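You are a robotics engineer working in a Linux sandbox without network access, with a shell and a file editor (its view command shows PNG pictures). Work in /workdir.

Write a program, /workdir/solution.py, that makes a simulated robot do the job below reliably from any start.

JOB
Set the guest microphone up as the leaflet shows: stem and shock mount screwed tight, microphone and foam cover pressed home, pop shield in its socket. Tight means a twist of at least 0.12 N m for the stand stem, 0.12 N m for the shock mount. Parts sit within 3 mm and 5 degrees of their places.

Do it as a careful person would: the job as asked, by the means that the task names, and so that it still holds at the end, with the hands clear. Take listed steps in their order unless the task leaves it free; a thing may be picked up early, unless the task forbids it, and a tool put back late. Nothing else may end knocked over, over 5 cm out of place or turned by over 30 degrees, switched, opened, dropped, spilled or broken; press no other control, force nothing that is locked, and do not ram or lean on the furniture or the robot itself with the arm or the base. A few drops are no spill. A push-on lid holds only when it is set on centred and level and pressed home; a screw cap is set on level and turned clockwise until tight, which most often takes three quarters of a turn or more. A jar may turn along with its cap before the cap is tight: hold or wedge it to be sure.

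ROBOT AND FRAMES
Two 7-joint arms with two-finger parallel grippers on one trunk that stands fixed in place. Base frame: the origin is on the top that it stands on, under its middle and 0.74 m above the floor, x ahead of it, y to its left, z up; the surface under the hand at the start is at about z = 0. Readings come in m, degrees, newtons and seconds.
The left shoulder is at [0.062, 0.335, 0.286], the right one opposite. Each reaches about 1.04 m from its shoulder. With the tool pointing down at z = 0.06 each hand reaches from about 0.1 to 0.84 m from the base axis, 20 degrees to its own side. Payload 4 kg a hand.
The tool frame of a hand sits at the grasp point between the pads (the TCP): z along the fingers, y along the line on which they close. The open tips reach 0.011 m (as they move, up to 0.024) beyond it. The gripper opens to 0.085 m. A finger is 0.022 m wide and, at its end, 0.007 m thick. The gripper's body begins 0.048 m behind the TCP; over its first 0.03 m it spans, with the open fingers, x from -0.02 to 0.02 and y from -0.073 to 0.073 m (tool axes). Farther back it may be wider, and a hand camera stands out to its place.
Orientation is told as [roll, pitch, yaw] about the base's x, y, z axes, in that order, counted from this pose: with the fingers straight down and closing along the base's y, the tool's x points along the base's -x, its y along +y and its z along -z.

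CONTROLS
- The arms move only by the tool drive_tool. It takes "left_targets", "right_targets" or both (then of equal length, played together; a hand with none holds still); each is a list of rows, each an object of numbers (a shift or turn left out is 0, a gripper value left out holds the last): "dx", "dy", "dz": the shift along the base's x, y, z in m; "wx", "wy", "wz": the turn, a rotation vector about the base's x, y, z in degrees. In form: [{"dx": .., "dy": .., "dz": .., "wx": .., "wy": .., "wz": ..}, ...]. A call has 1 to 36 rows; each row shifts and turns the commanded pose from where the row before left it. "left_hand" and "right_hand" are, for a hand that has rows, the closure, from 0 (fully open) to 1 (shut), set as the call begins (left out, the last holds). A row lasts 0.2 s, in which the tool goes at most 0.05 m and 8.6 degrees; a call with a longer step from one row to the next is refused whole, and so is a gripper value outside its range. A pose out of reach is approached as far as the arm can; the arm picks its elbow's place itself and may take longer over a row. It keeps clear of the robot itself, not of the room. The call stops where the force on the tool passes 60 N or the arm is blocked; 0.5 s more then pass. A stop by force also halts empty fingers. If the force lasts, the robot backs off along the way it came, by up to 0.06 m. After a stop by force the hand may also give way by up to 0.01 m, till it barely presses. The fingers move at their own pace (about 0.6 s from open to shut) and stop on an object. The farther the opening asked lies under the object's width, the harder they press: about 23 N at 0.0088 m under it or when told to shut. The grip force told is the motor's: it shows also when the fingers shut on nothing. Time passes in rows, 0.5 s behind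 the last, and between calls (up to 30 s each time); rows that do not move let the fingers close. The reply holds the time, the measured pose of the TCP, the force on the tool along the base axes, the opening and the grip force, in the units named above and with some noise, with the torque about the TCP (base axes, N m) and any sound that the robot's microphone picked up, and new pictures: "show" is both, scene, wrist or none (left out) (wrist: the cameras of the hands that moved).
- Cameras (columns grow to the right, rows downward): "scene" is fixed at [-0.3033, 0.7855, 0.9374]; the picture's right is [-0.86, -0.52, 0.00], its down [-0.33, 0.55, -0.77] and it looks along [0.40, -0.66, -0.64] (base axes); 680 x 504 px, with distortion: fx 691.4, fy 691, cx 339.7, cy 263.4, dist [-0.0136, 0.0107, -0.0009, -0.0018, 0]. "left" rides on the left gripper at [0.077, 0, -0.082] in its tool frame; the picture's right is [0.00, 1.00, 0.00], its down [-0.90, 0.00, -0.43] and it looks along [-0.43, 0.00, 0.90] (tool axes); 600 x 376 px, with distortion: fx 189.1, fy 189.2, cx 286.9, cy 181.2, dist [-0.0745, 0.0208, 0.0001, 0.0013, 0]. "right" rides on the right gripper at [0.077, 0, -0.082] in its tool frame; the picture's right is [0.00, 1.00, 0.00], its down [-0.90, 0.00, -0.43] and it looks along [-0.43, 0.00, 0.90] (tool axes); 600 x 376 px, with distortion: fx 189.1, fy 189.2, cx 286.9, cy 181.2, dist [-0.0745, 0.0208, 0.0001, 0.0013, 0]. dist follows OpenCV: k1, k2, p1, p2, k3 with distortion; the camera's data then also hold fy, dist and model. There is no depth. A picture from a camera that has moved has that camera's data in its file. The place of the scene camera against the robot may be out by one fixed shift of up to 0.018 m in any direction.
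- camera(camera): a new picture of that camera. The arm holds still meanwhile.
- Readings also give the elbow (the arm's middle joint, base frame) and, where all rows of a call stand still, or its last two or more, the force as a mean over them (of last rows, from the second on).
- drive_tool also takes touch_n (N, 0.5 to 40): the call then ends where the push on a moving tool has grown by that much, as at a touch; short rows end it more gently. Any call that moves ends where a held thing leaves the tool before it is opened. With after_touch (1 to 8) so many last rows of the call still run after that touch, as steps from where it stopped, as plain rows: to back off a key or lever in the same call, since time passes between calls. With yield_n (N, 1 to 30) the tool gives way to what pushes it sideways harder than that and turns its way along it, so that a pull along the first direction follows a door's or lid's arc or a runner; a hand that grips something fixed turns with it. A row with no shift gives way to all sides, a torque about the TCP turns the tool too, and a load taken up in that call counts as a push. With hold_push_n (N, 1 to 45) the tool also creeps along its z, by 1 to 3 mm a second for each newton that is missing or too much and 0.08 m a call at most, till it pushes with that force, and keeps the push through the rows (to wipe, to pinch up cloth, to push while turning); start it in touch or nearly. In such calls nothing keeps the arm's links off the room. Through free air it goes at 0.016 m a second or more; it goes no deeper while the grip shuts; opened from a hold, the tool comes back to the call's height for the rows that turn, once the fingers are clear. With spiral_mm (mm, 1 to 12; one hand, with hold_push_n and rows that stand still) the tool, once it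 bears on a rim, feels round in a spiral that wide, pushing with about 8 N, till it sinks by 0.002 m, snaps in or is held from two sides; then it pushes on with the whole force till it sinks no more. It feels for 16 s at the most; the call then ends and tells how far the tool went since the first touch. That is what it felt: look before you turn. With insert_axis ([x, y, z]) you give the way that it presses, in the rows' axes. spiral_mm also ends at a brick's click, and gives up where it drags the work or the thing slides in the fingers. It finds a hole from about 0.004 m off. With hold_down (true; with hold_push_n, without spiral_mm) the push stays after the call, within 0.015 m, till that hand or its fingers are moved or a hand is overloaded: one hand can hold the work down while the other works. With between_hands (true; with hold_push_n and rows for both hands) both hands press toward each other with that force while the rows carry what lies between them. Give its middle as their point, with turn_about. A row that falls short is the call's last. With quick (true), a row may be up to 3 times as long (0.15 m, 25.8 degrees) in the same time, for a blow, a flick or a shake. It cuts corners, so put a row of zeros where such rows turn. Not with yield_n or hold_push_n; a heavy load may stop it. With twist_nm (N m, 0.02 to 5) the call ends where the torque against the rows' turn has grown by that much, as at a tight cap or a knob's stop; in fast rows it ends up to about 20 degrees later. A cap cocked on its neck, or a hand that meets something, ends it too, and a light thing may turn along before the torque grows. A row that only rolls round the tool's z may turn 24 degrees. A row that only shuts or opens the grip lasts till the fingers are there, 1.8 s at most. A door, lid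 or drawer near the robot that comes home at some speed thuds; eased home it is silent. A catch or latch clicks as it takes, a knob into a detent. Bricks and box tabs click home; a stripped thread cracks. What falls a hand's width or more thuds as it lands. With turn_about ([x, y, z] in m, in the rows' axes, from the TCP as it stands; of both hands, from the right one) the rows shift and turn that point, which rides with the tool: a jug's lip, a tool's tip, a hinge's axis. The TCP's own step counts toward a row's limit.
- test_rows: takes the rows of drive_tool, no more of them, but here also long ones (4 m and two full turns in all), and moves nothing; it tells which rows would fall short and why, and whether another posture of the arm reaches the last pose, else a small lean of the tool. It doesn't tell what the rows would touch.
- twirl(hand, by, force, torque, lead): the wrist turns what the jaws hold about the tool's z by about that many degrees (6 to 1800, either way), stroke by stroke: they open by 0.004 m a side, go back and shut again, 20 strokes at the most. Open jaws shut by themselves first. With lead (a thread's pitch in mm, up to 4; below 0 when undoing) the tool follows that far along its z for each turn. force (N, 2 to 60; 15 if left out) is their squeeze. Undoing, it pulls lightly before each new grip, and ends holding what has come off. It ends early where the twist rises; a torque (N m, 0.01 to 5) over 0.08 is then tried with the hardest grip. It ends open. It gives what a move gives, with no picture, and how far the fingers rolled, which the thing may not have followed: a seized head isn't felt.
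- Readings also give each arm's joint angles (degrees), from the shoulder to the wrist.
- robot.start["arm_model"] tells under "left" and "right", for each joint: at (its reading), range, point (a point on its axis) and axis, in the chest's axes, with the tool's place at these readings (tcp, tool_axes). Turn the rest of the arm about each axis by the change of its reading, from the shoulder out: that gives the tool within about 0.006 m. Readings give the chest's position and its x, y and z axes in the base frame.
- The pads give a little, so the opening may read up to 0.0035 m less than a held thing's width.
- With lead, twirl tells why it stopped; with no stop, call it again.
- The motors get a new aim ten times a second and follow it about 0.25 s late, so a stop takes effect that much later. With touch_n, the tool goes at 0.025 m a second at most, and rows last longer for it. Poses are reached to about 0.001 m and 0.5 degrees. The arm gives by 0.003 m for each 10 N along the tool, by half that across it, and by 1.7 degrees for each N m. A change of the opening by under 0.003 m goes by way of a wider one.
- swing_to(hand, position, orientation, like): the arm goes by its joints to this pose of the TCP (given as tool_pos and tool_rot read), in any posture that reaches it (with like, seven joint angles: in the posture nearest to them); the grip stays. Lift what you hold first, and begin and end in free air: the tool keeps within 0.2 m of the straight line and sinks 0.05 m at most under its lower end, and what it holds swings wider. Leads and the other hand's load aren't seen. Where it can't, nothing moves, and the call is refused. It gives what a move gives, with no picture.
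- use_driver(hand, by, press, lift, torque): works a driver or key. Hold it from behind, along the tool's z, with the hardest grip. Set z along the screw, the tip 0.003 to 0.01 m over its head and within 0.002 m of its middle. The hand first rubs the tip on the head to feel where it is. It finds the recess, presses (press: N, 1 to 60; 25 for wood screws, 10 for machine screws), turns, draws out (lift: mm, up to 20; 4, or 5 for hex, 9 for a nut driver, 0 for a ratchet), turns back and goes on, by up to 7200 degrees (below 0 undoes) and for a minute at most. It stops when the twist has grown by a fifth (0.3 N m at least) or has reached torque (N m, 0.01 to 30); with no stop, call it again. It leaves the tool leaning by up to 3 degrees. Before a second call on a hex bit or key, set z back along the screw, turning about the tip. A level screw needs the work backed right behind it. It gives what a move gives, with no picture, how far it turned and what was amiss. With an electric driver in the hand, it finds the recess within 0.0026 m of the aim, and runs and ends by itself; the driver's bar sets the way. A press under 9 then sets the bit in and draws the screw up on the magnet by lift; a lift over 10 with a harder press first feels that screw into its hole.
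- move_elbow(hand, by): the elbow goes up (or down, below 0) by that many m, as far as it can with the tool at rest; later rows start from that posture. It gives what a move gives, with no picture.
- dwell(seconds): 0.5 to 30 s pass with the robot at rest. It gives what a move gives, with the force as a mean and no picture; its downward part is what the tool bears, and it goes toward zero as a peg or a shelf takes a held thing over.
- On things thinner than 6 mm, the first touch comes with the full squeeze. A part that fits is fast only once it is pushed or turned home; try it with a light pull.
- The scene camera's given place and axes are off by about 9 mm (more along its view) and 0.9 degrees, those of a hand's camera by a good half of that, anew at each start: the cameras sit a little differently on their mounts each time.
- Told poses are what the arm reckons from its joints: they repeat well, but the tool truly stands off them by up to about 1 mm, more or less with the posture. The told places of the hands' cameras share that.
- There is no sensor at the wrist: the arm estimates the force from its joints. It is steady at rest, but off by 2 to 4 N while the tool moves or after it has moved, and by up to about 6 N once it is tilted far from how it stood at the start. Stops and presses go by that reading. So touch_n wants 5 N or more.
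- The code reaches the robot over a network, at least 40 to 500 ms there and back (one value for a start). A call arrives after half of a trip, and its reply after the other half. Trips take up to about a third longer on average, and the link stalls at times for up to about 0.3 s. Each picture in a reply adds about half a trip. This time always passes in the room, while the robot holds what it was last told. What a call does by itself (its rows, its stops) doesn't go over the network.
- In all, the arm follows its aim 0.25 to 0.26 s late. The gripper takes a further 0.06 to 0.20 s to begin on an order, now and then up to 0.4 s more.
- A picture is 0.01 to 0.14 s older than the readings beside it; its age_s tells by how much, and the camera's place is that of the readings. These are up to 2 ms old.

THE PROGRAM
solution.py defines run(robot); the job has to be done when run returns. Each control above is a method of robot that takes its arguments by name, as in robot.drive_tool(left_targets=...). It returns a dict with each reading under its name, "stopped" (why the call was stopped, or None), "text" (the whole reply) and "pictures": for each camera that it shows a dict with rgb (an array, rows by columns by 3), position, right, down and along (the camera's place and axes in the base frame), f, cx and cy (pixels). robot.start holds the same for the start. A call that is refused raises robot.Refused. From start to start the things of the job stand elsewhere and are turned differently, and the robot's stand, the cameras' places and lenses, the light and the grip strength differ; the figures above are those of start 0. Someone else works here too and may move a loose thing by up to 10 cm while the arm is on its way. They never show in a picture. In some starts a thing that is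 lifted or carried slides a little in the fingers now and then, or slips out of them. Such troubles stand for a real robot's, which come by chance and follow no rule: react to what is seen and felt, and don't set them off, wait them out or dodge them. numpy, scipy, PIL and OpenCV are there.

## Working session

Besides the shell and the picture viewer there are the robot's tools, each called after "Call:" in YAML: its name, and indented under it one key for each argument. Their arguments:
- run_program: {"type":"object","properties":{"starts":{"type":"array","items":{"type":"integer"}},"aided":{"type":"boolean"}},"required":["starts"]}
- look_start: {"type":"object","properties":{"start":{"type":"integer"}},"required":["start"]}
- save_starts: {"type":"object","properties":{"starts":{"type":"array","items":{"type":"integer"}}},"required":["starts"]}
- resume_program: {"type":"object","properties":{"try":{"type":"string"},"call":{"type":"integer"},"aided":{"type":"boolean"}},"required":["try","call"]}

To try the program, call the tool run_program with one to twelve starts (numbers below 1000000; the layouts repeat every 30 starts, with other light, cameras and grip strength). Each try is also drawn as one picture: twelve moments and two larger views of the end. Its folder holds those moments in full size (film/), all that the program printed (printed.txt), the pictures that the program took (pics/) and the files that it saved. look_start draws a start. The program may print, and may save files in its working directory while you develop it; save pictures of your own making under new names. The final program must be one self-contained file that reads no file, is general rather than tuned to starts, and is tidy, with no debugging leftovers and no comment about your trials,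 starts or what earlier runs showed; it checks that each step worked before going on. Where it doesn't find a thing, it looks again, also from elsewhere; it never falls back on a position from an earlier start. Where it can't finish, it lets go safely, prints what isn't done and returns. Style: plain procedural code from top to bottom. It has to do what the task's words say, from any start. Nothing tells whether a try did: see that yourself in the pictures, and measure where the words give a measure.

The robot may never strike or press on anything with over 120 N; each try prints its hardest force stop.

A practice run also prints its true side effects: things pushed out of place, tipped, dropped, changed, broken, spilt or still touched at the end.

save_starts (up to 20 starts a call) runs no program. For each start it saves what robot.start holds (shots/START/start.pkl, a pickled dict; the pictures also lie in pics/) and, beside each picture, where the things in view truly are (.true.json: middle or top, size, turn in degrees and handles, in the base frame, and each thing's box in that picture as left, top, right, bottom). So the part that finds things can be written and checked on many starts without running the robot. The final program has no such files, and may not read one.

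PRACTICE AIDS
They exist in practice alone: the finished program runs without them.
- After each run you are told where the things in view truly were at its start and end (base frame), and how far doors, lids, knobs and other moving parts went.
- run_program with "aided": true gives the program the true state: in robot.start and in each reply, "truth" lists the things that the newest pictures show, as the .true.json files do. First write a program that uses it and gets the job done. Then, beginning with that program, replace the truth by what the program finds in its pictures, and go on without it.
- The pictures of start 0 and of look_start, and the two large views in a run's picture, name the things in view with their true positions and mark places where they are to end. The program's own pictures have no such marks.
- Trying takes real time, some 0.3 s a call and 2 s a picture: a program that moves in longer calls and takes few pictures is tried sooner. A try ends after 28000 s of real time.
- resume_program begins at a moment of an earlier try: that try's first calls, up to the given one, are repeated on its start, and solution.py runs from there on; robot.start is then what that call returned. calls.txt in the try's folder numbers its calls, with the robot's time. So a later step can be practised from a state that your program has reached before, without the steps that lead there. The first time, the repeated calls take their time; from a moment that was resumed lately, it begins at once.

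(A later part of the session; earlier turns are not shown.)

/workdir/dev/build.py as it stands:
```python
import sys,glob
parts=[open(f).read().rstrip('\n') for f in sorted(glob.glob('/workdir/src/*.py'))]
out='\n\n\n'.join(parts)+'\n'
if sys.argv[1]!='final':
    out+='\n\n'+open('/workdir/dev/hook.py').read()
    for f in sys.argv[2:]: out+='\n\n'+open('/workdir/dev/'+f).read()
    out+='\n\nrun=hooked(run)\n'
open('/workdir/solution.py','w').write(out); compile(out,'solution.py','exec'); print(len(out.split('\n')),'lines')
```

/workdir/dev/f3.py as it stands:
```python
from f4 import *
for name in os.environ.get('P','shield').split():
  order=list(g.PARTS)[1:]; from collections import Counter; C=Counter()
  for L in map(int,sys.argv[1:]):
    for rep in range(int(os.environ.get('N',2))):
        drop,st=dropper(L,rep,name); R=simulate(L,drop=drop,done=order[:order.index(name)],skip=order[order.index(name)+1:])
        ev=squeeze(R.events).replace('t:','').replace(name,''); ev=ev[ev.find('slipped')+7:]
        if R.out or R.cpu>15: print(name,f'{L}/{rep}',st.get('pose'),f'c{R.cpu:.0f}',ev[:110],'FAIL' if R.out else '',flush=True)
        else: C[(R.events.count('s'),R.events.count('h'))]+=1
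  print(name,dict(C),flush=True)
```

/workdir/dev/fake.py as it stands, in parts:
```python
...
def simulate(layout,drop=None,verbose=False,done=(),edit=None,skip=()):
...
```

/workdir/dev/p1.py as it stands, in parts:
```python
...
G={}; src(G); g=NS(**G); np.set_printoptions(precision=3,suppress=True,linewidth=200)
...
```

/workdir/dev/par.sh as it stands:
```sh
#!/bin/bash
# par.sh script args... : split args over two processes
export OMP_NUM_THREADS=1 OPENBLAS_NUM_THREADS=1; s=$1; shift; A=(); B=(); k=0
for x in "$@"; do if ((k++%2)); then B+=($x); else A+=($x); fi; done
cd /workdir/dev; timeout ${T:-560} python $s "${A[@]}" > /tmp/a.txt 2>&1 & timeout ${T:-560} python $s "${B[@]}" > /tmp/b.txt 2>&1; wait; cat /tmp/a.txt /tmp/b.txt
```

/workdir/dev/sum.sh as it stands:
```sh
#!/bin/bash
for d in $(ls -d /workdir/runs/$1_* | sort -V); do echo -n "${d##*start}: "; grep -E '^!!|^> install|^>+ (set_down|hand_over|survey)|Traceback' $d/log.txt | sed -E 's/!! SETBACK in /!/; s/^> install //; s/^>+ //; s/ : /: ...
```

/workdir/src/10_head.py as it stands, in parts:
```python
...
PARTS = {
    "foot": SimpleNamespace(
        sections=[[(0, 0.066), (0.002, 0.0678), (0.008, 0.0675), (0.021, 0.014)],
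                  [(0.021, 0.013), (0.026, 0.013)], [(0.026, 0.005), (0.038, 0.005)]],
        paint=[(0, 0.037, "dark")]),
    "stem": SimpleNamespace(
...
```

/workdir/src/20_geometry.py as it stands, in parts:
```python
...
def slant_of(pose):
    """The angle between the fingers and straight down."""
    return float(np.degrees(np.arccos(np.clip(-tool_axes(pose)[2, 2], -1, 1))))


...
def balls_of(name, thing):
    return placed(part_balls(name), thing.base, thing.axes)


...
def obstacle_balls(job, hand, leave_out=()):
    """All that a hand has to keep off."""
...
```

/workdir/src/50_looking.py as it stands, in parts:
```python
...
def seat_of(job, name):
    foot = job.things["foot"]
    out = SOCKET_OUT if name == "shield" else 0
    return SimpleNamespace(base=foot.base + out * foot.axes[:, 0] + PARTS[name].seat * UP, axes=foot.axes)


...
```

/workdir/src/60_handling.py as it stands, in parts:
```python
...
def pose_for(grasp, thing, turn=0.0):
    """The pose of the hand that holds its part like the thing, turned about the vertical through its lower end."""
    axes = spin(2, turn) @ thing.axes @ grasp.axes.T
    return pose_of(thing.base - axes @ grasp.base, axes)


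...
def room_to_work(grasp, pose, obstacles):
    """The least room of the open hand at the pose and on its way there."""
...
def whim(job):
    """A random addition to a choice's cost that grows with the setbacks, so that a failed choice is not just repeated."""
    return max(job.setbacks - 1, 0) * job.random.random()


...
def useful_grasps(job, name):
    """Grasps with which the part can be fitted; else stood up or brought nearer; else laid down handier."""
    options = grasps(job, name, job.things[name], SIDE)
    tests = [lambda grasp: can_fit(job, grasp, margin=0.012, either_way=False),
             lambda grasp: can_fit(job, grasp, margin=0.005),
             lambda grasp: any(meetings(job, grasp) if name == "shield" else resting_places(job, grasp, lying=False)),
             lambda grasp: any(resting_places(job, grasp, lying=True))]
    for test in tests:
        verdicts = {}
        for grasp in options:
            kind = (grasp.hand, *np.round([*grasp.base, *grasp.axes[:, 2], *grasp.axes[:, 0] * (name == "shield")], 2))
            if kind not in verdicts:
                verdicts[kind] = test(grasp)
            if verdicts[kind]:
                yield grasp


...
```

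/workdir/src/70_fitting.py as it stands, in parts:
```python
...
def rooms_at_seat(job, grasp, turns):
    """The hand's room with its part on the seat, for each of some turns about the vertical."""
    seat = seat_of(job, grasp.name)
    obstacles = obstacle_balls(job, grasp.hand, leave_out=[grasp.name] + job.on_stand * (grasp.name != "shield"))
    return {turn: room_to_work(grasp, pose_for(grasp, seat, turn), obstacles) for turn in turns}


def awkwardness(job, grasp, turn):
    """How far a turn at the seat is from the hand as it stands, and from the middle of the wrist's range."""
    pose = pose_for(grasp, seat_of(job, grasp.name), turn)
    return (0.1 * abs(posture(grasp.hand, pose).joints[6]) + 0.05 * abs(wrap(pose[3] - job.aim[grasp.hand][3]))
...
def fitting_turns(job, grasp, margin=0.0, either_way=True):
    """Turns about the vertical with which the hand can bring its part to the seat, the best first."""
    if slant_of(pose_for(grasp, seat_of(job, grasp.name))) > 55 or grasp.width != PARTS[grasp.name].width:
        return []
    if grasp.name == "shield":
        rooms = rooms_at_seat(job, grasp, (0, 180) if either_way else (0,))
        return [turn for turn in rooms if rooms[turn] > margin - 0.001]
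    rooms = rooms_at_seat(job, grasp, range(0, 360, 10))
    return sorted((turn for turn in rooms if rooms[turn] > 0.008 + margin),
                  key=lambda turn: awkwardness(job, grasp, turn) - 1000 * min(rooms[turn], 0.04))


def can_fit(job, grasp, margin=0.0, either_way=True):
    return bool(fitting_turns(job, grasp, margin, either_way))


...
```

```bash
cd /workdir/dev && cat > p3.py <<'EOF'
from fake import *
np.set_printoptions(precision=3,suppress=True,linewidth=200)
class Stop(Exception): pass
def ug(job,name):
    print(job.things['foot'].base,g.seat_of(job,'shield').base)
    for gr in G['grasps'](job,name,job.things[name],g.SIDE):
        p=g.pose_for(gr,job.things[name]); print(gr.hand,p,round(gr.cost),{k:round(v,3) for k,v in G['rooms_at_seat'](job,gr,(0,180)).items()})
    raise Stop
G['useful_grasps']=ug
try: simulate(int(sys.argv[1]),done=['stem','mount','mic','foam'])
except Stop: pass
EOF
python p3.py 9; grep -m1 -A0 '^343 ' ../runs/022_start9/log.txt | cut -c1-500; sed -n '/^343/p' ../runs/022_start9/calls.txt | cut -c1-300
cat >> p1.py <<'EOF'
print('linkage vs shoulder')
for r in sorted([r for r in R if r[1]=='other' and r[5] is not None and -0.08<r[5][2]<-0.04 and r[6][2]>0.2],key=lambda r:-r[2]): print(r[0][14:],round(r[2],3),r[3],r[5],r[6],r[7])
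EOF
python p1.py | sed -n '/linkage/,$p'
```

```text
[0.061 0.159 0.   ] [0.035 0.215 0.012]
right [   0.169   -0.234    0.223 -171.       0.       0.   ] 9 {0: -0.02, 180: -0.035}
left [   0.169   -0.234    0.223 -171.     -15.       0.   ] 15 {0: 0.005, 180: -1.0}
right [   0.169   -0.234    0.223 -171.     -15.       0.   ] 23 {0: 0.005, 180: -0.051}
left [ 0.169 -0.234  0.223  9.    30.     0.   ] 27 {0: 0.005, 180: -1.0}
right [ 0.169 -0.234  0.223  9.    15.     0.   ] 28 {0: -0.014, 180: -0.051}
left [   0.169   -0.234    0.223 -171.     -30.       0.   ] 30 {0: 0.005, 180: -1.0}
left [ 0.169 -0.234  0.223  9.    15.     0.   ] 38 {0: 0.005, 180: -1.0}
right [   0.169   -0.234    0.223 -171.     -30.       0.   ] 38 {0: -0.024, 180: -0.031}
left [ 0.169 -0.234  0.223  9.    45.     0.   ] 43 {0: -1.0, 180: -1.0}
left [   0.169   -0.234    0.223 -171.     -45.       0.   ] 45 {0: 0.005, 180: -1.0}
right [   0.169   -0.234    0.223 -171.     -45.       0.   ] 53 {0: -0.064, 180: -0.036}
left [ 0.169 -0.234  0.223  9.    60.     0.   ] 58 {0: -1.0, 180: -1.0}
left [   0.169   -0.234    0.223 -171.     -60.       0.   ] 60 {0: 0.005, 180: -1.0}
right [   0.169   -0.234    0.223 -171.     -60.       0.   ] 68 {0: -0.043, 180: -1.0}
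343 test_rows right {'rows': (36, [-0.1352, 0.4491, 0.0079, -11.4, 4.4, 195.3])} right hand would fall short: row 36 (row 36: the arm would meet the other arm; short by 0.026 m and 5.0 degrees; no clear posture reaches the last pose from here; it does with the tool turned by [13.0, 6.0, 4.0] degrees about the base axes)  cpu1.1
343 974.6 s test_rows
linkage vs shoulder
meet the other arm 0.012 0.006 [ 0.    -0.04  -0.075  0.022] [ 0.06  -0.33   0.286  0.068] [-0.075 -0.259  0.226 40.11  45.     0.   ]
meet the other arm 0.011 0.004 [ 0.     0.048 -0.052  0.019] [ 0.06  -0.33   0.286  0.068] [   0.014   -0.193    0.25  -155.326    0.       0.   ]
meet the other arm 0.003 0.005 [ 0.     0.048 -0.052  0.019] [ 0.065 -0.325  0.37   0.062] [  0.024  -0.197   0.305 178.253 -30.      0.   ]
meet the other arm 0.003 0.003 [ 0.    -0.048 -0.052  0.019] [ 0.062 -0.328  0.328  0.062] [ 0.009 -0.227  0.294 36.299 45.     0.   ]
meet the other arm 0.0 0.004 [ 0.    -0.048 -0.052  0.019] [0.06  0.33  0.286 0.068] [ -0.007   0.243   0.213 110.997 -15.      0.   ]
 -0.0 0 [ 0.    -0.048 -0.052  0.019] [ 0.062 -0.328  0.328  0.062] [  0.062  -0.197   0.284 -12.658  45.      0.   ]
 -0.001 0 [ 0.    -0.048 -0.052  0.019] [0.06  0.33  0.286 0.068] [  0.104   0.253   0.228 169.748 -30.      0.   ]
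 -0.001 0 [ 0.     0.048 -0.052  0.019] [ 0.06  -0.33   0.286  0.068] [   0.022   -0.215    0.224 -153.608  -30.       0.   ]
 -0.003 0 [ 0.     0.048 -0.052  0.019] [ 0.06  -0.33   0.229  0.059] [ 0.167 -0.388  0.184 71.227 45.     0.   ]
 -0.004 0 [ 0.    -0.048 -0.052  0.019] [0.065 0.325 0.37  0.062] [   0.196    0.319    0.319 -115.105   45.       0.   ]
meet the other arm -0.005 0.005 [ 0.     0.048 -0.052  0.019] [ 0.06  -0.33   0.286  0.068] [ 0.145 -0.428  0.245 47.812 30.     0.   ]
 -0.007 0 [ 0.     0.048 -0.052  0.019] [ 0.062 -0.328  0.328  0.062] [  0.135  -0.234   0.278 146.607 -15.      0.   ]
meet the other arm -0.008 0.004 [ 0.    -0.048 -0.052  0.019] [ 0.062 -0.328  0.328  0.062] [   0.139   -0.39     0.293 -138.637  -45.       0.   ]
meet the other arm -0.009 0.003 [ 0.     0.048 -0.052  0.019] [0.06  0.33  0.286 0.068] [0.081 0.206 0.235 2.553 0.    0.   ]
 -0.01 0 [ 0.     0.048 -0.052  0.019] [0.06  0.33  0.286 0.068] [  0.176   0.262   0.258  34.916 -45.      0.   ]
meet the other arm -0.015 0.004 [ 0.    -0.048 -0.052  0.019] [0.06  0.33  0.286 0.068] [  0.167   0.335   0.256 -73.303  15.      0.   ]
```

```bash
cd /workdir && python - <<'EOF'
def sub(f,a,b,cnt=1):
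    s=open(f).read(); assert s.count(a)>=1,(f,a); assert cnt!=1 or s.count(a)==1,(f,a); open(f,'w').write(s.replace(a,b))
sub('src/70_fitting.py','''    """The hand's room with its part on the seat, for each of some turns about the vertical."""
    seat = seat_of(job, grasp.name)
    obstacles = obstacle_balls(job, grasp.hand, leave_out=[grasp.name] + job.on_stand * (grasp.name != "shield"))
''','''    """The hand's room, the parts on the stand aside, with its own part on the seat; for some turns about the vertical."""
    seat = seat_of(job, grasp.name)
    obstacles = obstacle_balls(job, grasp.hand, leave_out=[grasp.name] + job.on_stand)
''')
sub('src/70_fitting.py','''    if slant_of(pose_for(grasp, seat_of(job, grasp.name))) > 55 or grasp.width != PARTS[grasp.name].width:
        return []
    if grasp.name == "shield":
        rooms = rooms_at_seat(job, grasp, (0, 180) if either_way else (0,))
        return [turn for turn in rooms if rooms[turn] > margin - 0.001]
''','''    seat = seat_of(job, grasp.name)
    if slant_of(pose_for(grasp, seat)) > 55 or grasp.width != PARTS[grasp.name].width:
        return []
    if grasp.name == "shield":
        rooms = rooms_at_seat(job, grasp, (0, 180) if either_way else (0,))
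        foam = balls_of("foam", seat_of(job, "foam"))
        return [turn for turn in rooms if rooms[turn] > margin and room_to_work(grasp, pose_for(grasp, seat, turn), foam) > 0]
''')
sub('src/60_handling.py','''    tests = [lambda grasp: can_fit(job, grasp, margin=0.012, either_way=False),
''','''    tests = [lambda grasp: can_fit(job, grasp, margin=0.012, either_way=False),
             lambda grasp: can_fit(job, grasp, margin=0.012),
''')
EOF
cd dev; python p3.py 9 | head -8; ./par.sh fake.py $(seq 0 29) | sort -n | sed 's/t://g' | awk '{printf "%s:%s:%s  ", $1,$3,$NF}'
```

```text
[0.061 0.159 0.   ] [0.035 0.215 0.012]
right [   0.169   -0.234    0.223 -171.       0.       0.   ] 9 {0: -0.02, 180: -0.035}
left [   0.169   -0.234    0.223 -171.     -15.       0.   ] 15 {0: 0.011, 180: -1.0}
right [   0.169   -0.234    0.223 -171.     -15.       0.   ] 23 {0: 0.007, 180: -0.051}
left [ 0.169 -0.234  0.223  9.    30.     0.   ] 27 {0: 0.023, 180: -1.0}
right [ 0.169 -0.234  0.223  9.    15.     0.   ] 28 {0: -0.014, 180: -0.051}
left [   0.169   -0.234    0.223 -171.     -30.       0.   ] 30 {0: 0.023, 180: -1.0}
left [ 0.169 -0.234  0.223  9.    15.     0.   ] 38 {0: 0.01, 180: -1.0}
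0:cpu3:shieldR0  1:cpu4:shieldR0  2:cpu4:shieldR0  3:cpu3:shieldR0  4:cpu3:shieldR0  5:cpu3:shieldR0  6:cpu3:shieldR0  7:cpu3:shieldR0  8:cpu3:shieldR0  9:cpu4:shieldL30  10:cpu3:shieldL0  11:cpu3:shieldR0  12:cpu3:shieldL0  13:cpu3:shieldR0  14:cpu3:shieldR0  15:cpu3:shieldL0  16:cpu3:shieldR0  17:cpu3:shieldR0  18:cpu3:shieldR0  19:cpu3:shieldR0  20:cpu3:shieldR0  21:cpu3:shieldR0  22:cpu3:shieldL15  23:cpu3:shieldR0  24:cpu3:shieldR0  25:cpu3:shieldR0  26:cpu25:shieldR0  27:cpu2:shieldL0  28:cpu3:shieldL0  29:cpu2:shieldR0  
```

```bash
cd /workdir && python dev/build.py dev trace.py
cd dev; (OMP_NUM_THREADS=1 OPENBLAS_NUM_THREADS=1 P="stem mount mic foam" N=2 nohup python f3.py $(seq 0 29) > /tmp/mc1.txt 2>&1 &)
```

```text
1996 lines
```

Call:
run_program:
  starts: [9,12,13,14,15,16,17,18,19,20,21,22]
  aided: true

```text
start 9: the program ran to its end; ended at 1077 s after 395 calls; force stops 0; side effects: none; picture: runs/024_start9/film.png
truly, at the start (base frame, m): stand foot middle [0.06, 0.161, 0.019], turned 115.0 degrees; pop shield middle [0.169, -0.234, 0.128], turned -81.0 degrees; stand stem middle [0.171, 0.544, 0.036], turned 99.0 degrees; shock mount middle [0.102, 0.493, 0.024], turned 23.0 degrees; guest microphone middle [0.149, -0.026, 0.058], turned 15.0 degrees; foam cover middle [0.221, -0.031, 0.027], turned -105.0 degrees; microphone leaflet middle [0.488, 0.006, 0.133], turned -105.0 degrees; frame rail middle [0.25, 0.94, 0.011], turned 1.0 degrees; frame rail middle [0.255, 0.995, 0.011], turned -1.0 degrees; teal block middle [0.245, 1.06, 0.038], turned -92.0 degrees; brown block middle [0.317, 1.08, 0.05], turned -87.0 degrees; parts block middle [0.161, -0.185, 0.019], turned -81.0 degrees; teal block middle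 [0.246, 1.13, 0.038], turned -85.0 degrees; peg board middle [0.195, 0.44, 0.011], turned -90.0 degrees
truly, at the end (base frame, m): stand foot middle [0.06, 0.161, 0.019], turned 112.0 degrees; pop shield middle [0.038, 0.217, 0.127], turned 111.0 degrees; stand stem middle [0.061, 0.159, 0.062], turned -76.0 degrees; shock mount middle [0.061, 0.159, 0.11], turned 13.0 degrees; guest microphone middle [0.061, 0.159, 0.164], turned -14.0 degrees; foam cover middle [0.061, 0.159, 0.209], turned -113.0 degrees; peg board middle [0.195, 0.44, 0.011], turned -90.0 degrees

start 12: the program ran to its end; ended at 1253 s after 420 calls; force stops 0; side effects: gm stem on the floor; picture: runs/024_start12/film.png
truly, at the start (base frame, m): stand foot middle [0.154, 0.1, 0.019], turned -107.0 degrees; pop shield middle [0.314, -0.152, 0.128], turned -75.0 degrees; stand stem middle [0.206, 0.222, 0.036], turned 7.0 degrees; shock mount middle [0.266, 0.36, 0.036], turned 90.0 degrees; guest microphone middle [0.143, -0.124, 0.058], turned -148.0 degrees; foam cover middle [0.135, -0.031, 0.027], turned -177.0 degrees; microphone leaflet middle [0.567, 0.074, 0.133], turned -85.0 degrees; parts block middle [0.301, -0.104, 0.019], turned -75.0 degrees; peg board middle [0.248, 0.371, 0.011], turned -103.0 degrees
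truly, at the end (base frame, m): stand foot middle [0.093, 0.153, 0.019], turned -111.0 degrees; pop shield middle [0.314, -0.152, 0.128], turned -75.0 degrees; shock mount middle [0.266, 0.36, 0.036], turned 90.0 degrees; guest microphone middle [0.143, -0.124, 0.058], turned -148.0 degrees; foam cover middle [0.135, -0.031, 0.027], turned -177.0 degrees
Not done: stem, mount, mic, foam, shield (no way to do it within reach).

start 13: the program ran to its end; ended at 1525 s after 655 calls; force stops 0; side effects: none; picture: runs/024_start13/film.png
truly, at the start (base frame, m): stand foot middle [0.212, -0.209, 0.019], turned -43.0 degrees; pop shield middle [0.243, -0.588, 0.128], turned -84.0 degrees; stand stem middle [0.181, 0.013, 0.036], turned 36.0 degrees; shock mount middle [0.321, -0.048, 0.024], turned 22.0 degrees; guest microphone middle [0.23, -0.388, 0.058], turned -76.0 degrees; foam cover middle [0.377, -0.434, 0.027], turned -170.0 degrees; parts block middle [0.237, -0.538, 0.019], turned -84.0 degrees; microphone leaflet middle [0.583, -0.277, 0.133], turned -90.0 degrees; peg board middle [0.244, 0.09, 0.011], turned -90.0 degrees
truly, at the end (base frame, m): stand foot middle [0.213, -0.208, 0.019], turned -47.0 degrees; pop shield middle [0.253, -0.252, 0.127], turned -48.0 degrees; stand stem middle [0.211, -0.207, 0.062], turned 143.0 degrees; shock mount middle [0.211, -0.207, 0.11], turned -2.0 degrees; guest microphone middle [0.211, -0.207, 0.164], turned -61.0 degrees; foam cover middle [0.211, -0.207, 0.209], turned -74.0 degrees

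start 14: the program ran to its end; ended at 1039 s after 519 calls; force stops 0; side effects: none; picture: runs/024_start14/film.png
truly, at the start (base frame, m): stand foot middle [0.318, -0.12, 0.019], turned -123.0 degrees; pop shield middle [0.3, -0.536, 0.128], turned -78.0 degrees; stand stem middle [0.164, 0.268, 0.036], turned 93.0 degrees; shock mount middle [0.225, 0.038, 0.024], turned -110.0 degrees; guest microphone middle [0.148, -0.195, 0.058], turned -4.0 degrees; foam cover middle [0.319, -0.305, 0.027], turned 14.0 degrees; microphone leaflet middle [0.565, -0.027, 0.133], turned -102.0 degrees; peg board middle [0.245, 0.19, 0.011], turned -90.0 degrees; parts block middle [0.289, -0.488, 0.019], turned -78.0 degrees
truly, at the end (base frame, m): stand foot middle [0.317, -0.119, 0.019], turned -122.0 degrees; pop shield middle [0.286, -0.169, 0.127], turned -123.0 degrees; stand stem middle [0.318, -0.117, 0.062], turned 172.0 degrees; shock mount middle [0.318, -0.117, 0.11], turned -129.0 degrees; guest microphone middle [0.318, -0.117, 0.164], turned -17.0 degrees; foam cover middle [0.318, -0.117, 0.209], turned 12.0 degrees

start 15: the program ran to its end; ended at 1138 s after 354 calls; force stops 0; side effects: none; picture: runs/024_start15/film.png
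truly, at the start (base frame, m): stand foot middle [0.239, 0.261, 0.019], turned -138.0 degrees; pop shield middle [0.118, -0.136, 0.128], turned -117.0 degrees; stand stem middle [0.534, 0.334, 0.036], turned 175.0 degrees; shock mount middle [0.395, 0.553, 0.024], turned 136.0 degrees; guest microphone middle [0.121, -0.083, 0.07], turned -32.0 degrees; foam cover middle [0.068, 0.193, 0.027], turned -66.0 degrees; microphone leaflet middle [0.506, 0.017, 0.133], turned -143.0 degrees; peg board middle [0.387, 0.433, 0.011], turned -110.0 degrees; parts block middle [0.141, -0.091, 0.019], turned -117.0 degrees
truly, at the end (base frame, m): stand foot middle [0.24, 0.26, 0.019], turned -144.0 degrees; pop shield middle [0.192, 0.226, 0.127], turned -145.0 degrees; stand stem middle [0.242, 0.262, 0.062], turned -138.0 degrees; shock mount middle [0.242, 0.262, 0.11], turned 52.0 degrees; guest microphone middle [0.242, 0.262, 0.164], turned -86.0 degrees; foam cover middle [0.242, 0.262, 0.209], turned -50.0 degrees

start 16: the program ran to its end; ended at 932 s after 335 calls; force stops 0; side effects: none; picture: runs/024_start16/film.png
truly, at the start (base frame, m): stand foot middle [0.235, -0.245, 0.019], turned 16.0 degrees; pop shield middle [0.168, -0.507, 0.128], turned -103.0 degrees; stand stem middle [0.218, 0.273, 0.036], turned -46.0 degrees; shock mount middle [0.292, -0.023, 0.024], turned 106.0 degrees; guest microphone middle [0.298, -0.422, 0.058], turned -101.0 degrees; foam cover middle [0.05, -0.172, 0.027], turned 154.0 degrees; microphone leaflet middle [0.524, -0.057, 0.133], turned -74.0 degrees; parts block middle [0.18, -0.459, 0.019], turned -103.0 degrees
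truly, at the end (base frame, m): stand foot middle [0.235, -0.245, 0.019], turned 9.0 degrees; pop shield middle [0.294, -0.236, 0.127], turned 8.0 degrees; stand stem middle [0.233, -0.245, 0.062], turned -37.0 degrees; shock mount middle [0.233, -0.245, 0.11], turned 113.0 degrees; guest microphone middle [0.233, -0.245, 0.164], turned -12.0 degrees; foam cover middle [0.233, -0.245, 0.209], turned 93.0 degrees

start 17: the program ran to its end; ended at 855 s after 305 calls; force stops 0; side effects: none; picture: runs/024_start17/film.png
truly, at the start (base frame, m): stand foot middle [0.16, -0.142, 0.019], turned 76.0 degrees; pop shield middle [0.321, -0.4, 0.128], turned -64.0 degrees; stand stem middle [0.169, 0.151, 0.036], turned -105.0 degrees; shock mount middle [0.298, 0.157, 0.024], turned 95.0 degrees; guest microphone middle [0.169, 0.008, 0.058], turned -174.0 degrees; microphone leaflet middle [0.509, -0.014, 0.133], turned -105.0 degrees; parts block middle [0.299, -0.355, 0.019], turned -64.0 degrees; peg board middle [0.244, 0.29, 0.011], turned -90.0 degrees
truly, at the end (base frame, m): stand foot middle [0.161, -0.142, 0.019], turned 66.0 degrees; pop shield middle [0.185, -0.088, 0.127], turned 65.0 degrees; stand stem middle [0.16, -0.144, 0.062], turned -178.0 degrees; shock mount middle [0.16, -0.144, 0.11], turned 88.0 degrees; guest microphone middle [0.16, -0.144, 0.164], turned -157.0 degrees; foam cover middle [0.16, -0.144, 0.209], turned 55.0 degrees; parts block middle [0.299, -0.356, 0.019], turned -64.0 degrees

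start 18: the program ran to its end; ended at 1031 s after 349 calls; force stops 0; side effects: none; picture: runs/024_start18/film.png
truly, at the start (base frame, m): stand foot middle [0.195, -0.065, 0.019], turned 179.0 degrees; pop shield middle [0.215, -0.475, 0.128], turned -68.0 degrees; stand stem middle [0.254, 0.214, 0.048], turned 121.0 degrees; shock mount middle [0.101, 0.087, 0.024], turned 161.0 degrees; guest microphone middle [0.194, -0.43, 0.07], turned -89.0 degrees; foam cover middle [0.136, -0.2, 0.027], turned -72.0 degrees; microphone leaflet middle [0.481, -0.232, 0.133], turned -101.0 degrees; peg board middle [0.288, 0.215, 0.011], turned -69.0 degrees; parts block middle [0.197, -0.429, 0.019], turned -68.0 degrees
truly, at the end (base frame, m): stand foot middle [0.194, -0.065, 0.019], turned 169.0 degrees; pop shield middle [0.135, -0.054, 0.127], turned 170.0 degrees; stand stem middle [0.196, -0.066, 0.062], turned 158.0 degrees; shock mount middle [0.196, -0.066, 0.11], turned -164.0 degrees; guest microphone middle [0.196, -0.066, 0.164], turned 140.0 degrees; foam cover middle [0.196, -0.066, 0.209], turned -86.0 degrees; parts block middle [0.197, -0.428, 0.019], turned -68.0 degrees

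start 19: the program ran to its end; ended at 771 s after 313 calls; force stops 0; side effects: none; picture: runs/024_start19/film.png
truly, at the start (base frame, m): stand foot middle [0.336, -0.083, 0.019], turned -28.0 degrees; pop shield middle [0.373, -0.514, 0.128], turned -96.0 degrees; stand stem middle [0.321, 0.299, 0.036], turned -83.0 degrees; shock mount middle [0.153, 0.057, 0.024], turned -2.0 degrees; guest microphone middle [0.323, -0.251, 0.058], turned 18.0 degrees; foam cover middle [0.149, -0.224, 0.027], turned -97.0 degrees; microphone leaflet middle [0.565, -0.031, 0.133], turned -93.0 degrees; parts block middle [0.379, -0.465, 0.019], turned -96.0 degrees; peg board middle [0.188, 0.191, 0.011], turned -76.0 degrees
truly, at the end (base frame, m): stand foot middle [0.335, -0.081, 0.019], turned -30.0 degrees; pop shield middle [0.386, -0.111, 0.127], turned -31.0 degrees; stand stem middle [0.332, -0.08, 0.062], turned 8.0 degrees; shock mount middle [0.332, -0.08, 0.11], turned 30.0 degrees; guest microphone middle [0.332, -0.08, 0.164], turned 18.0 degrees; foam cover middle [0.332, -0.08, 0.209], turned -177.0 degrees

start 20: the program ran to its end; ended at 979 s after 337 calls; force stops 0; side effects: none; picture: runs/024_start20/film.png
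truly, at the start (base frame, m): stand foot middle [0.269, -0.074, 0.019], turned -41.0 degrees; pop shield middle [0.266, -0.437, 0.128], turned -118.0 degrees; stand stem middle [0.361, 0.156, 0.036], turned -56.0 degrees; shock mount middle [0.142, 0.235, 0.024], turned 46.0 degrees; guest microphone middle [0.161, -0.379, 0.058], turned -76.0 degrees; foam cover middle [0.18, -0.226, 0.027], turned -151.0 degrees; microphone leaflet middle [0.562, -0.015, 0.133], turned -105.0 degrees; parts block middle [0.289, -0.393, 0.019], turned -118.0 degrees
truly, at the end (base frame, m): stand foot middle [0.267, -0.073, 0.019], turned -44.0 degrees; pop shield middle [0.311, -0.114, 0.127], turned -46.0 degrees; stand stem middle [0.266, -0.072, 0.062], turned 61.0 degrees; shock mount middle [0.266, -0.072, 0.11], turned 132.0 degrees; guest microphone middle [0.266, -0.072, 0.164], turned -167.0 degrees; foam cover middle [0.266, -0.072, 0.209], turned -155.0 degrees; parts block middle [0.289, -0.393, 0.019], turned -118.0 degrees

start 21: the program ran to its end; ended at 1008 s after 443 calls; force stops 0; side effects: none; picture: runs/024_start21/film.png
truly, at the start (base frame, m): stand foot middle [0.304, -0.231, 0.019], turned 57.0 degrees; pop shield middle [0.242, -0.638, 0.128], turned -99.0 degrees; stand stem middle [0.366, -0.042, 0.036], turned 30.0 degrees; shock mount middle [0.178, 0.09, 0.036], turned 147.0 degrees; guest microphone middle [0.192, -0.384, 0.058], turned -63.0 degrees; foam cover middle [0.364, -0.402, 0.027], turned 51.0 degrees; microphone leaflet middle [0.557, -0.221, 0.133], turned -91.0 degrees; parts block middle [0.25, -0.589, 0.019], turned -99.0 degrees
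truly, at the end (base frame, m): stand foot middle [0.305, -0.23, 0.019], turned 50.0 degrees; pop shield middle [0.344, -0.185, 0.127], turned -129.0 degrees; stand stem middle [0.303, -0.232, 0.062], turned 133.0 degrees; shock mount middle [0.303, -0.232, 0.11], turned -173.0 degrees; guest microphone middle [0.303, -0.232, 0.164], turned -13.0 degrees; foam cover middle [0.303, -0.232, 0.209], turned 126.0 degrees; peg board middle [0.167, 0.112, 0.011], turned -124.0 degrees

start 22: the program ran to its end; ended at 1780 s after 739 calls; force stops 0; side effects: none; picture: runs/024_start22/film.png
truly, at the start (base frame, m): stand foot middle [0.231, 0.031, 0.019], turned 85.0 degrees; pop shield middle [0.134, -0.223, 0.128], turned -85.0 degrees; stand stem middle [0.305, 0.492, 0.036], turned -34.0 degrees; shock mount middle [0.272, 0.218, 0.024], turned -128.0 degrees; guest microphone middle [0.363, -0.232, 0.058], turned 46.0 degrees; foam cover middle [0.161, 0.211, 0.027], turned -71.0 degrees; microphone leaflet middle [0.504, 0.173, 0.133], turned -94.0 degrees; peg board middle [0.244, 0.39, 0.011], turned -90.0 degrees; parts block middle [0.129, -0.174, 0.019], turned -85.0 degrees
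truly, at the end (base frame, m): stand foot middle [0.187, 0.093, 0.019], turned 83.0 degrees; pop shield middle [0.134, -0.223, 0.128], turned -85.0 degrees; stand stem middle [0.231, 0.124, 0.023], turned 94.0 degrees; shock mount middle [0.272, 0.218, 0.024], turned -128.0 degrees; guest microphone middle [0.363, -0.232, 0.058], turned 46.0 degrees; foam cover middle [0.161, 0.211, 0.027], turned -71.0 degrees; parts block middle [0.129, -0.174, 0.019], turned -85.0 degrees
Not done: stem, mount, mic, foam, shield (the stem was not found).
```

```bash
cd /workdir; W=900 dev/sum.sh 024; cat /tmp/mc1.txt | grep -v Warn | cut -c1-170
```

```text
9: survey; stem; mount; mic; foam; shield
12: survey; stem; !seen_height right stem:stem is not on stand; stem; survey x2; !locate stem:stem was not found; stem; survey; !locate stem:stem was not found; stem; survey x3; !locate stem:no way to do it within reach; stem; !locate stem:no way to do it within reach; stem; !locate stem:no way to do it within reach; stem; !locate stem:no way to do it within reach; stem; !locate stem:no way to do it within reach; stem; !locate stem:no way to do it within reach; stem; !locate stem:no way to do it within reach
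13: survey; stem; !travel left:stem slipped; stem; set_down x6; !fetch stem:stem could not be taken in a way that fits; stem; set_down x6; !fetch stem:stem could not be taken in a way that fits; stem; set_down x2; !take stem:stem slipped; stem; set_down x2; mount; mic; foam; shield
14: survey; stem; mount; !feel_in:mount did not go in; mount; !feel_in:mount did not go in; mount; !feel_in:mount did not go in; mount; mic; foam; shield
15: survey; stem; mount; mic; foam; shield
16: survey; stem; mount; mic; foam; shield
17: survey; stem; mount; mic; foam; shield
18: survey; stem; mount; mic; !take mic:mic slipped; mic; foam; shield
19: survey; stem; mount; mic; foam; shield
20: survey; stem; mount; mic; foam; shield
21: survey; stem; mount; mic; foam; shield; !travel right:shield slipped; shield; hand_over; !feel_in:shield did not go in; shield
22: survey; stem; !feel_in:stem did not go in; stem; !seen_height left stem:stem is not on stand; stem; survey; !locate stem:stem was not found; stem; survey; !locate stem:stem was not found; stem; !take stem:no way to do it within reach; stem; survey x2; !locate stem:stem was not found; stem; survey; !take stem:no way to do it within reach; stem; survey x2; !locate stem:stem was not found; stem; survey; !locate stem:stem was not found; stem; !locate stem:stem was not found
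stem 0/0 ([0.33, 0.2], 97) c15  out o R15 s !travel:no free way for the ri R0 
stem 1/1 ([0.11, 0.16], 53) c62  out o R15 s !travel:no free way for the rix8 s !travel:no free way for the rix8 s !travel:no free way for the FAIL
stem 2/0 ([0.33, -0.06], 166) c2  out o  !take:no way to do it within  !take:no way to do it within  !take:no way to do it within  !take:no way FAIL
stem 8/0 ([0.2, -0.05], 7) c1  out o  !take:no way to do it within  !take:no way to do it within  !take:no way to do it within  !take:no way FAIL
stem 12/0 ([0.21, 0.0], 186) c28  out o L21 s !travel:no free way for the lex2 L0 
stem 14/1 ([0.23, 0.09], 359) c2  out o  !take:no way to do it within  !take:no way to do it within  !take:no way to do it within  !take:no way FAIL
stem 17/1 ([0.2, 0.1], 273) c64  out o R21 s !travel:no free way for the rix16 FAIL
stem 23/0 ([0.22, 0.35], 186) c26  out o R0 s R21 s !travel:no free way for the rix2 R0 
stem {(0, 0): 34, (1, 0): 18}
mount 0/1 ([0.39, 0.13], 342) c23  out  L0 s R45 
mount 8/0 ([0.44, -0.02], 211) c3  out  !look_ano way to do it withinx9 FAIL
mount 12/0 ([0.15, 0.19], 134) c19  out  R0 s L52 
mount 18/0 ([0.12, -0.02], 241) c1  out   !take:no way to do it within  !take:no way to do it within  !take:no way to do it within  !take:no way  FAIL
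mount 18/1 ([0.19, -0.17], 280) c1  out   !take:no way to do it within  !take:no way to do it within  !take:no way to do it within  !take:no way  FAIL
mount 26/1 ([0.1, 0.18], 205) c48  out  L47 !travel:no free way for the lex9 
mount 28/0 ([0.35, 0.3], 262) c17  out  R33 s R0 
mount {(0, 0): 37, (1, 0): 16}
  reply = getattr(job.robot, control)(**arguments)
mic 2/0 ([0.36, -0.57], 136) c23  out of R15 s !travel:no free way for the rix7 R0 
mic 3/0 ([0.1, -0.17], 154) c21  out of R47 !travel:no free way for the rix5 
mic 4/1 ([0.3, -0.36], 204) c61  out of R15 s !travel:no free way for the rix4 !look_ano way to do it within !travel:no free way for the rix4  FAIL
mic 8/0 ([0.22, -0.13], 7) c1  out of  !take:no way to do it within  !take:no way to do it within  !take:no way to do it within  !take:no wa FAIL
mic 10/0 ([0.45, 0.13], 288) c3  out of !look_ano way to do it withinx9 FAIL
mic 11/0 ([0.4, 0.02], 243) c3  out of !look_ano way to do it withinx9 FAIL
mic 13/0 ([0.15, -0.28], 182) c1  out of  !take:no way to do it within  !take:no way to do it within  !take:no way to do it within  !take:no wa FAIL
mic 13/1 ([0.12, -0.31], 283) c2  out of  !take:no way to do it within  !take:no way to do it within  !take:no way to do it within  !take:no wa FAIL
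mic 15/0 ([0.16, 0.01], 335) c1  out of  !take:no way to do it within  !take:no way to do it within  !take:no way to do it within  !take:no wa FAIL
mic 16/0 ([0.14, -0.24], 228) c62  out of L15 s L0 s !travel:no free way for the lex17 FAIL
mic 17/0 ([0.1, -0.22], 163) c15  out of R47 !travel:no free way for the rix6 
mic 17/1 ([0.1, 0.01], 252) c3  out of  !take:no way to do it within  !take:no way to do it within  !take:no way to do it within  !take:no wa FAIL
mic 18/0 ([0.22, -0.25], 241) c24  out of L0 s !travel:no free way for the lex6 L0 
mic 18/1 ([0.3, -0.26], 319) c16  out of L0 s !travel:no free way for the lex4 L0 
mic 20/0 ([0.25, -0.23], 239) c1  out of  !take:no way to do it within  !take:no way to do it within  !take:no way to do it within  !take:no wa FAIL
mic 20/1 ([0.26, -0.24], 246) c20  out of L0 s !travel:no free way for the lex5 L0 
mic 23/0 ([0.12, -0.09], 186) c32  out of R64 !travel:no free way for the rix11 
mic 26/1 ([0.25, -0.13], 257) c16  out of L0 s !travel:no free way for the lex5 L0 
mic {(1, 0): 11, (0, 0): 30, (2, 0): 1}
foam 2/1 ([0.18, -0.12], 218) c26  out o L15 s !travel:no free way for the lex8 L0 
foam 3/0 ([0.14, -0.08], 154) c26  out o L33 s !travel:no free way for the lex7 L0 
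foam 3/1 ([0.19, -0.0], 229) c61  out o L15 s !travel:no free way for the lex30 FAIL
foam 4/0 ([0.19, -0.16], 250) c40  out o L0 s L21 s !travel:no free way for the lex7 L0 
foam 5/0 ([0.15, 0.09], 45) c61  out o R21 s !travel:no free way for the rix24 FAIL
foam 5/1 ([0.23, 0.25], 209) c3  out o !look_ano way to do it withinx9 FAIL
foam 6/0 ([0.2, 0.04], 178) c60  out o R21 s !travel:no free way for the rix8 s !travel:no free way for the rix8 s !travel:no free way for the FAIL
foam 8/1 ([0.31, -0.12], 71) c17  out o L0 s L47 
foam 9/0 ([0.14, 0.06], 245) c61  out o L21 s !travel:no free way for the lex8 s !travel:no free way for the lex8 s !travel:no free way for the FAIL
foam 10/0 ([0.29, 0.1], 353) c62  out o R33 s !travel:no free way for the rix23 FAIL
foam 15/1 ([0.05, 0.17], 130) c61  out o L33 s !travel:no free way for the lex21 FAIL
foam 16/1 ([0.18, -0.16], 260) c21  out o L15 s R47 
foam 17/1 ([0.21, -0.25], 273) c62  out o R61 !travel:no free way for the rix25 FAIL
foam 18/0 ([0.1, -0.03], 241) c1  out o  !take:no way to do it within  !take:no way to do it within  !take:no way to do it within  !take:no way FAIL
foam 19/0 ([0.2, -0.14], 30) c62  out o R33 s !travel:no free way for the rix16 FAIL
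foam 20/0 ([0.32, -0.26], 239) c61  out o L15 s !travel:no free way for the lex8 s !travel:no free way for the lex8 s !travel:no free way for the FAIL
```

```bash
cd /workdir && cat > dev/seg.sh <<'EOF'
#!/bin/bash
# seg.sh run pattern before after [nth]
f=/workdir/runs/$1/log.txt; n=$(grep -nE "$2" $f | sed -n "${5:-1}p" | cut -d: -f1); a=$((n-$3)); [ $a -lt 1 ] && a=1
sed -n "$a,$((n+$4))p" $f | sed -E 's/rows: //; s/,show: [a-z]+//; s/ M\[[^]]*\]//; s/ j\[[^]]*\]//; s/stopped in row [0-9]+ \([a-z]+ hand\): //; s/the force on the tool changed.*measured one/TOUCH/; s/\{.(left|right) hand out of reach.*/SHORT/; s/-?\b0\.0([],])/0\1/g; s/\b0\.([0-9])/.\1/g; s/ cpu[0-9.]+//; s/ q-1.00//' | cut -c1-${W:-200}
EOF
chmod +x dev/seg.sh; dev/seg.sh 024_start12 'not on the stand' 44 8
```

```text
  = recognise stem mid[.2074,.221,.036] z0.0000 y0.0 t0.0 q0.82 TRUE [.206,.222,.036] y7.0 t0 z0.0
>>> take stem
98 [320.1] drive l {(14,[-.0822,.0551,.303,0,0,65.0])} -> p[.1771,.2756,.4189] r[-.4,.1,64.8] F[1.8,1.1,-1.2] o0.0851  
99 [322.0] drive l {(2,[0,0,0,0,0,0]),left_hand: 1.0} -> p[.1774,.2753,.4182] r[-.2,.1,64.7] F[1.0,-.1,-2.0] o0.0  
100 [323.6] swing l {position: [.178,.275,.42],orientation: [0,0,65.0],like: [25.0,-25.034,0,103.56,0,101.474,90.0]} -> p[.1775,.2752,.4203] r[0,0,65.2] F[1.1,.7,-.7] o0.0  
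101 [331.2] swing l {position: [-.024,.43,.42],orientation: [0,0,-140.0],like: [-130.0,-25.034,0,103.56,0,101.474,90.0]} -> p[-.024,.4295,.4201] r[0,.1,-139.8] F[1.4,1.0,.9] o0.0  
102 [333.4] swing l {position: [-.138,.528,.42],orientation: [0,0,-135.0],like: [-135.0,-4.548,0,90.109,0,94.439,90.0]} -> p[-.1387,.5285,.4199] r[.2,.3,-134.9] F[1.2,-2.1,-1.5] o0.0  
103 [335.4] swing r {position: [-.024,-.43,.42],orientation: [0,0,140.0],like: [-130.0,-25.034,0,103.56,0,101.474,90.0]} -> p[-.0232,-.4297,.4194] r[0,-.1,140.1] F[-1.3,-1.6,-.1] o0.0  
104 [343.0] swing r {position: [.178,-.275,.42],orientation: [0,0,-65.0],like: [25.0,-25.034,0,103.56,0,101.474,90.0]} -> p[.1777,-.2751,.4197] r[0,-.1,-65.3] F[.8,.5,.1] o0.0  
105 [345.0] drive r {(2,[0,0,0,0,0,0]),right_hand: .0} -> p[.1777,-.2752,.4196] r[-.1,-.1,-64.9] F[-.1,.1,1.5] o0.0851  
106 [346.7] drive r {(2,[0,0,0,0,0,0]),right_hand: .546} -> p[.1777,-.2751,.4196] r[-.1,-.1,-64.9] F[-.5,.5,1.4] o0.039  
108 [355.2] drive r {(36,[.0297,.4961,-.2626,.1,-.1,-144.7])} -> p[.2072,.2215,.1575] r[.1,.1,150.1] F[-1.2,-2.0,.6] o0.039  
109 [356.4] drive r {(2,[0,0,-.047,0,0,0])} -> p[.2073,.2206,.1095] r[.2,.1,150.2] F[-1.6,-1.8,1.4] o0.039  
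110 [357.4] drive r {(1,[0,0,0,0,0,0])} -> p[.2075,.2209,.1101] r[.1,.1,150.2] F[-1.0,-1.5,.4] o0.039  
111 [358.8] drive r {(1,[-.0003,-.0014,0,0,0,0])} -> p[.2077,.2199,.1099] r[.1,.1,150.2] F[.2,-.1,-.3] o0.039  
112 [362.5] drive r {(14,[0,0,-.0651,0,0,0]),touch_n: 9} -> p[.2074,.219,.0439] r[.2,.1,150.2] F[-1.1,.4,-.5] o0.039  
113 [364.1] drive r {(2,[0,0,0,0,0,0]),right_hand: 1.0} -> p[.2074,.2191,.0443] r[.1,.1,150.2] F[-2.2,-.2,.3] o0.0227  
114 [366.2] drive r {(6,[0,0,.045,0,0,0])} -> p[.2072,.2199,.09] r[.1,0,150.2] F[.8,.7,-.1] o0.0227  
  = take stem held stem base[-.0007,0,.0439] axis[.002,0,-1.0] mid[.2066,.2202,.0821] z0.0461 y0.0 t0.1 TRUE [.205,.221,.082] y6.0 t0 z0.046
>> line_up
116 [374.9] drive r {(36,[-.0516,-.0961,.0814,-1.2,-2.5,34.0])} -> p[.1556,.1234,.1705] r[-1.9,1.3,-175.7] F[1.8,-1.1,0] o0.0227  
117 [378.2] drive r {(12,[-.0989,-.0147,-.0595,-2.0,.2,45.5])} -> p[.0564,.1083,.1112] r[-.1,.3,-130.3] F[.8,-1.0,-2.0] o0.0227  
118 [379.8] move_ r {by: .4} -> p[.0567,.1086,.1115] r[-.1,.3,-130.4] F[1.1,-.7,1.2] o0.0227  SHORT
119 [380.8] drive r {(1,[0,0,0,0,0,0])} -> p[.0568,.1085,.1114] r[-.1,.3,-130.4] F[1.6,-1.0,.6] o0.0227  
  = stand_in True mid[.0951,.1504,.019] z0.0000 y-110.9 t0.0 q0.97 TRUE [.093,.153,.019] y-111.0 t0 z0.0
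  = fit_held True held stem base[-.0074,.0012,.0522] axis[.052,.007,-.999] mid[.0543,.1034,.0951] z0.0592 y79.4 t2.7 TRUE [.055,.108,.103] y86.0 t0 z0.067
121 [383.7] drive r {(6,[.0413,.0486,-.0054,1.9,-2.2,-.2])} -> p[.0979,.1573,.1052] r[.3,2.9,-130.2] F[-1.4,-.4,-.3] o0.0227  
122 [384.8] drive r {(1,[0,0,0,0,0,0])} -> p[.0978,.1572,.1063] r[.3,2.9,-130.2] F[-.9,-1.3,-1.2] o0.0227  
  = stand_in True mid[.0948,.1505,.019] z0.0000 y-110.1 t0.0 q0.89 TRUE [.093,.153,.019] y-111.0 t0 z0.0
  = fit_held True held stem base[-.0071,.0017,.0523] axis[.042,.004,-.999] mid[.0962,.1523,.0897] z0.0537 y79.6 t0.5 TRUE [.097,.156,.098] y86.0 t3 z0.061
  = line_up mid[.0958,.1528,.062] z0.0260 y-110.7 t0.0 TRUE [.097,.156,.098] y86.0 t3 z0.061 turn 190
>> feel_in
123 [386.2] drive r {(1,[-.0003,.0004,-.0129,-.3,.5,.2])} -> p[.0974,.1575,.0928] r[.1,2.4,-130.3] F[.1,-.9,-1.5] o0.0227  
124 [387.3] drive r {(1,[.0002,.0003,.0008,-.1,-.1,-.2])} -> p[.0984,.1577,.0941] r[.1,2.4,-130.3] F[.4,-1.5,-1.1] o0.0227  
125 [389.7] drive r {(8,[0,0,-.0095,0,0,0]),touch_n: 6} -> p[.0979,.1581,.0844] r[.5,2.2,-130.7] F[-.6,.3,.2] o0.0227  
126 [391.1] drive r {(2,[0,0,0,0,0,0]),right_hand: .546} -> p[.098,.1581,.0842] r[.4,2.3,-130.7] F[-1.2,.4,.9] o0.0387  
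127 [393.1] drive r {(6,[-.0018,-.0017,.0577,0,0,0])} -> p[.0965,.1561,.1418] r[.4,2.3,-130.7] F[-1.6,-.9,.5] o0.0387  
>> screw_tight stem
>>> hover_over stem
128 [394.5] drive r {(2,[0,0,0,0,0,0]),right_hand: .546} -> p[.0964,.1561,.1414] r[.5,2.3,-130.7] F[-2.3,-.6,.4] o0.0387  {'heard': 'thud, thud, thud'}
130 [398.5] drive r {(14,[0,-.0033,.0064,-2.2,2.6,39.7])} -> p[.096,.1533,.1484] r[.4,-.1,-90.8] F[-.9,-1.7,.4] o0.0387  
131 [399.8] move_ r {by: .4} -> p[.0958,.1532,.1487] r[.4,0,-90.9] F[.7,-.8,2.1] o0.0387  SHORT
132 [400.9] drive r {(1,[0,0,0,0,0,0])} -> p[.0959,.1531,.1486] r[.4,-.1,-90.9] F[.1,-1.4,2.1] o0.0387  
  = stand_in True mid[.0949,.1508,.019] z0.0000 y-110.9 t0.0 q0.97 TRUE [.093,.153,.019] y-111.0 t0 z0.0
!! SETBACK in seen_height right stem : the stem is not on the stand
> regain_footing
> install stem
>> fetch stem
>>> locate stem
134 [403.0] drive r {(3,[0,-.0516,-.0311,0,0,.7])} -> p[.096,.1014,.1176] r[.4,0,-89.8] F[-.4,-1.4,.9] o0.0387  
135 [404.6] move_ r {by: .4} -> p[.0957,.1014,.1173] r[.4,-.1,-89.9] F[-.7,-.3,.2] o0.0387  SHORT
136 [405.7] drive r {(1,[0,0,0,0,0,0])} -> p[.0958,.1014,.1173] r[.4,-.1,-89.9] F[-.2,0,0] o0.0387  
  = recognise stem None
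```

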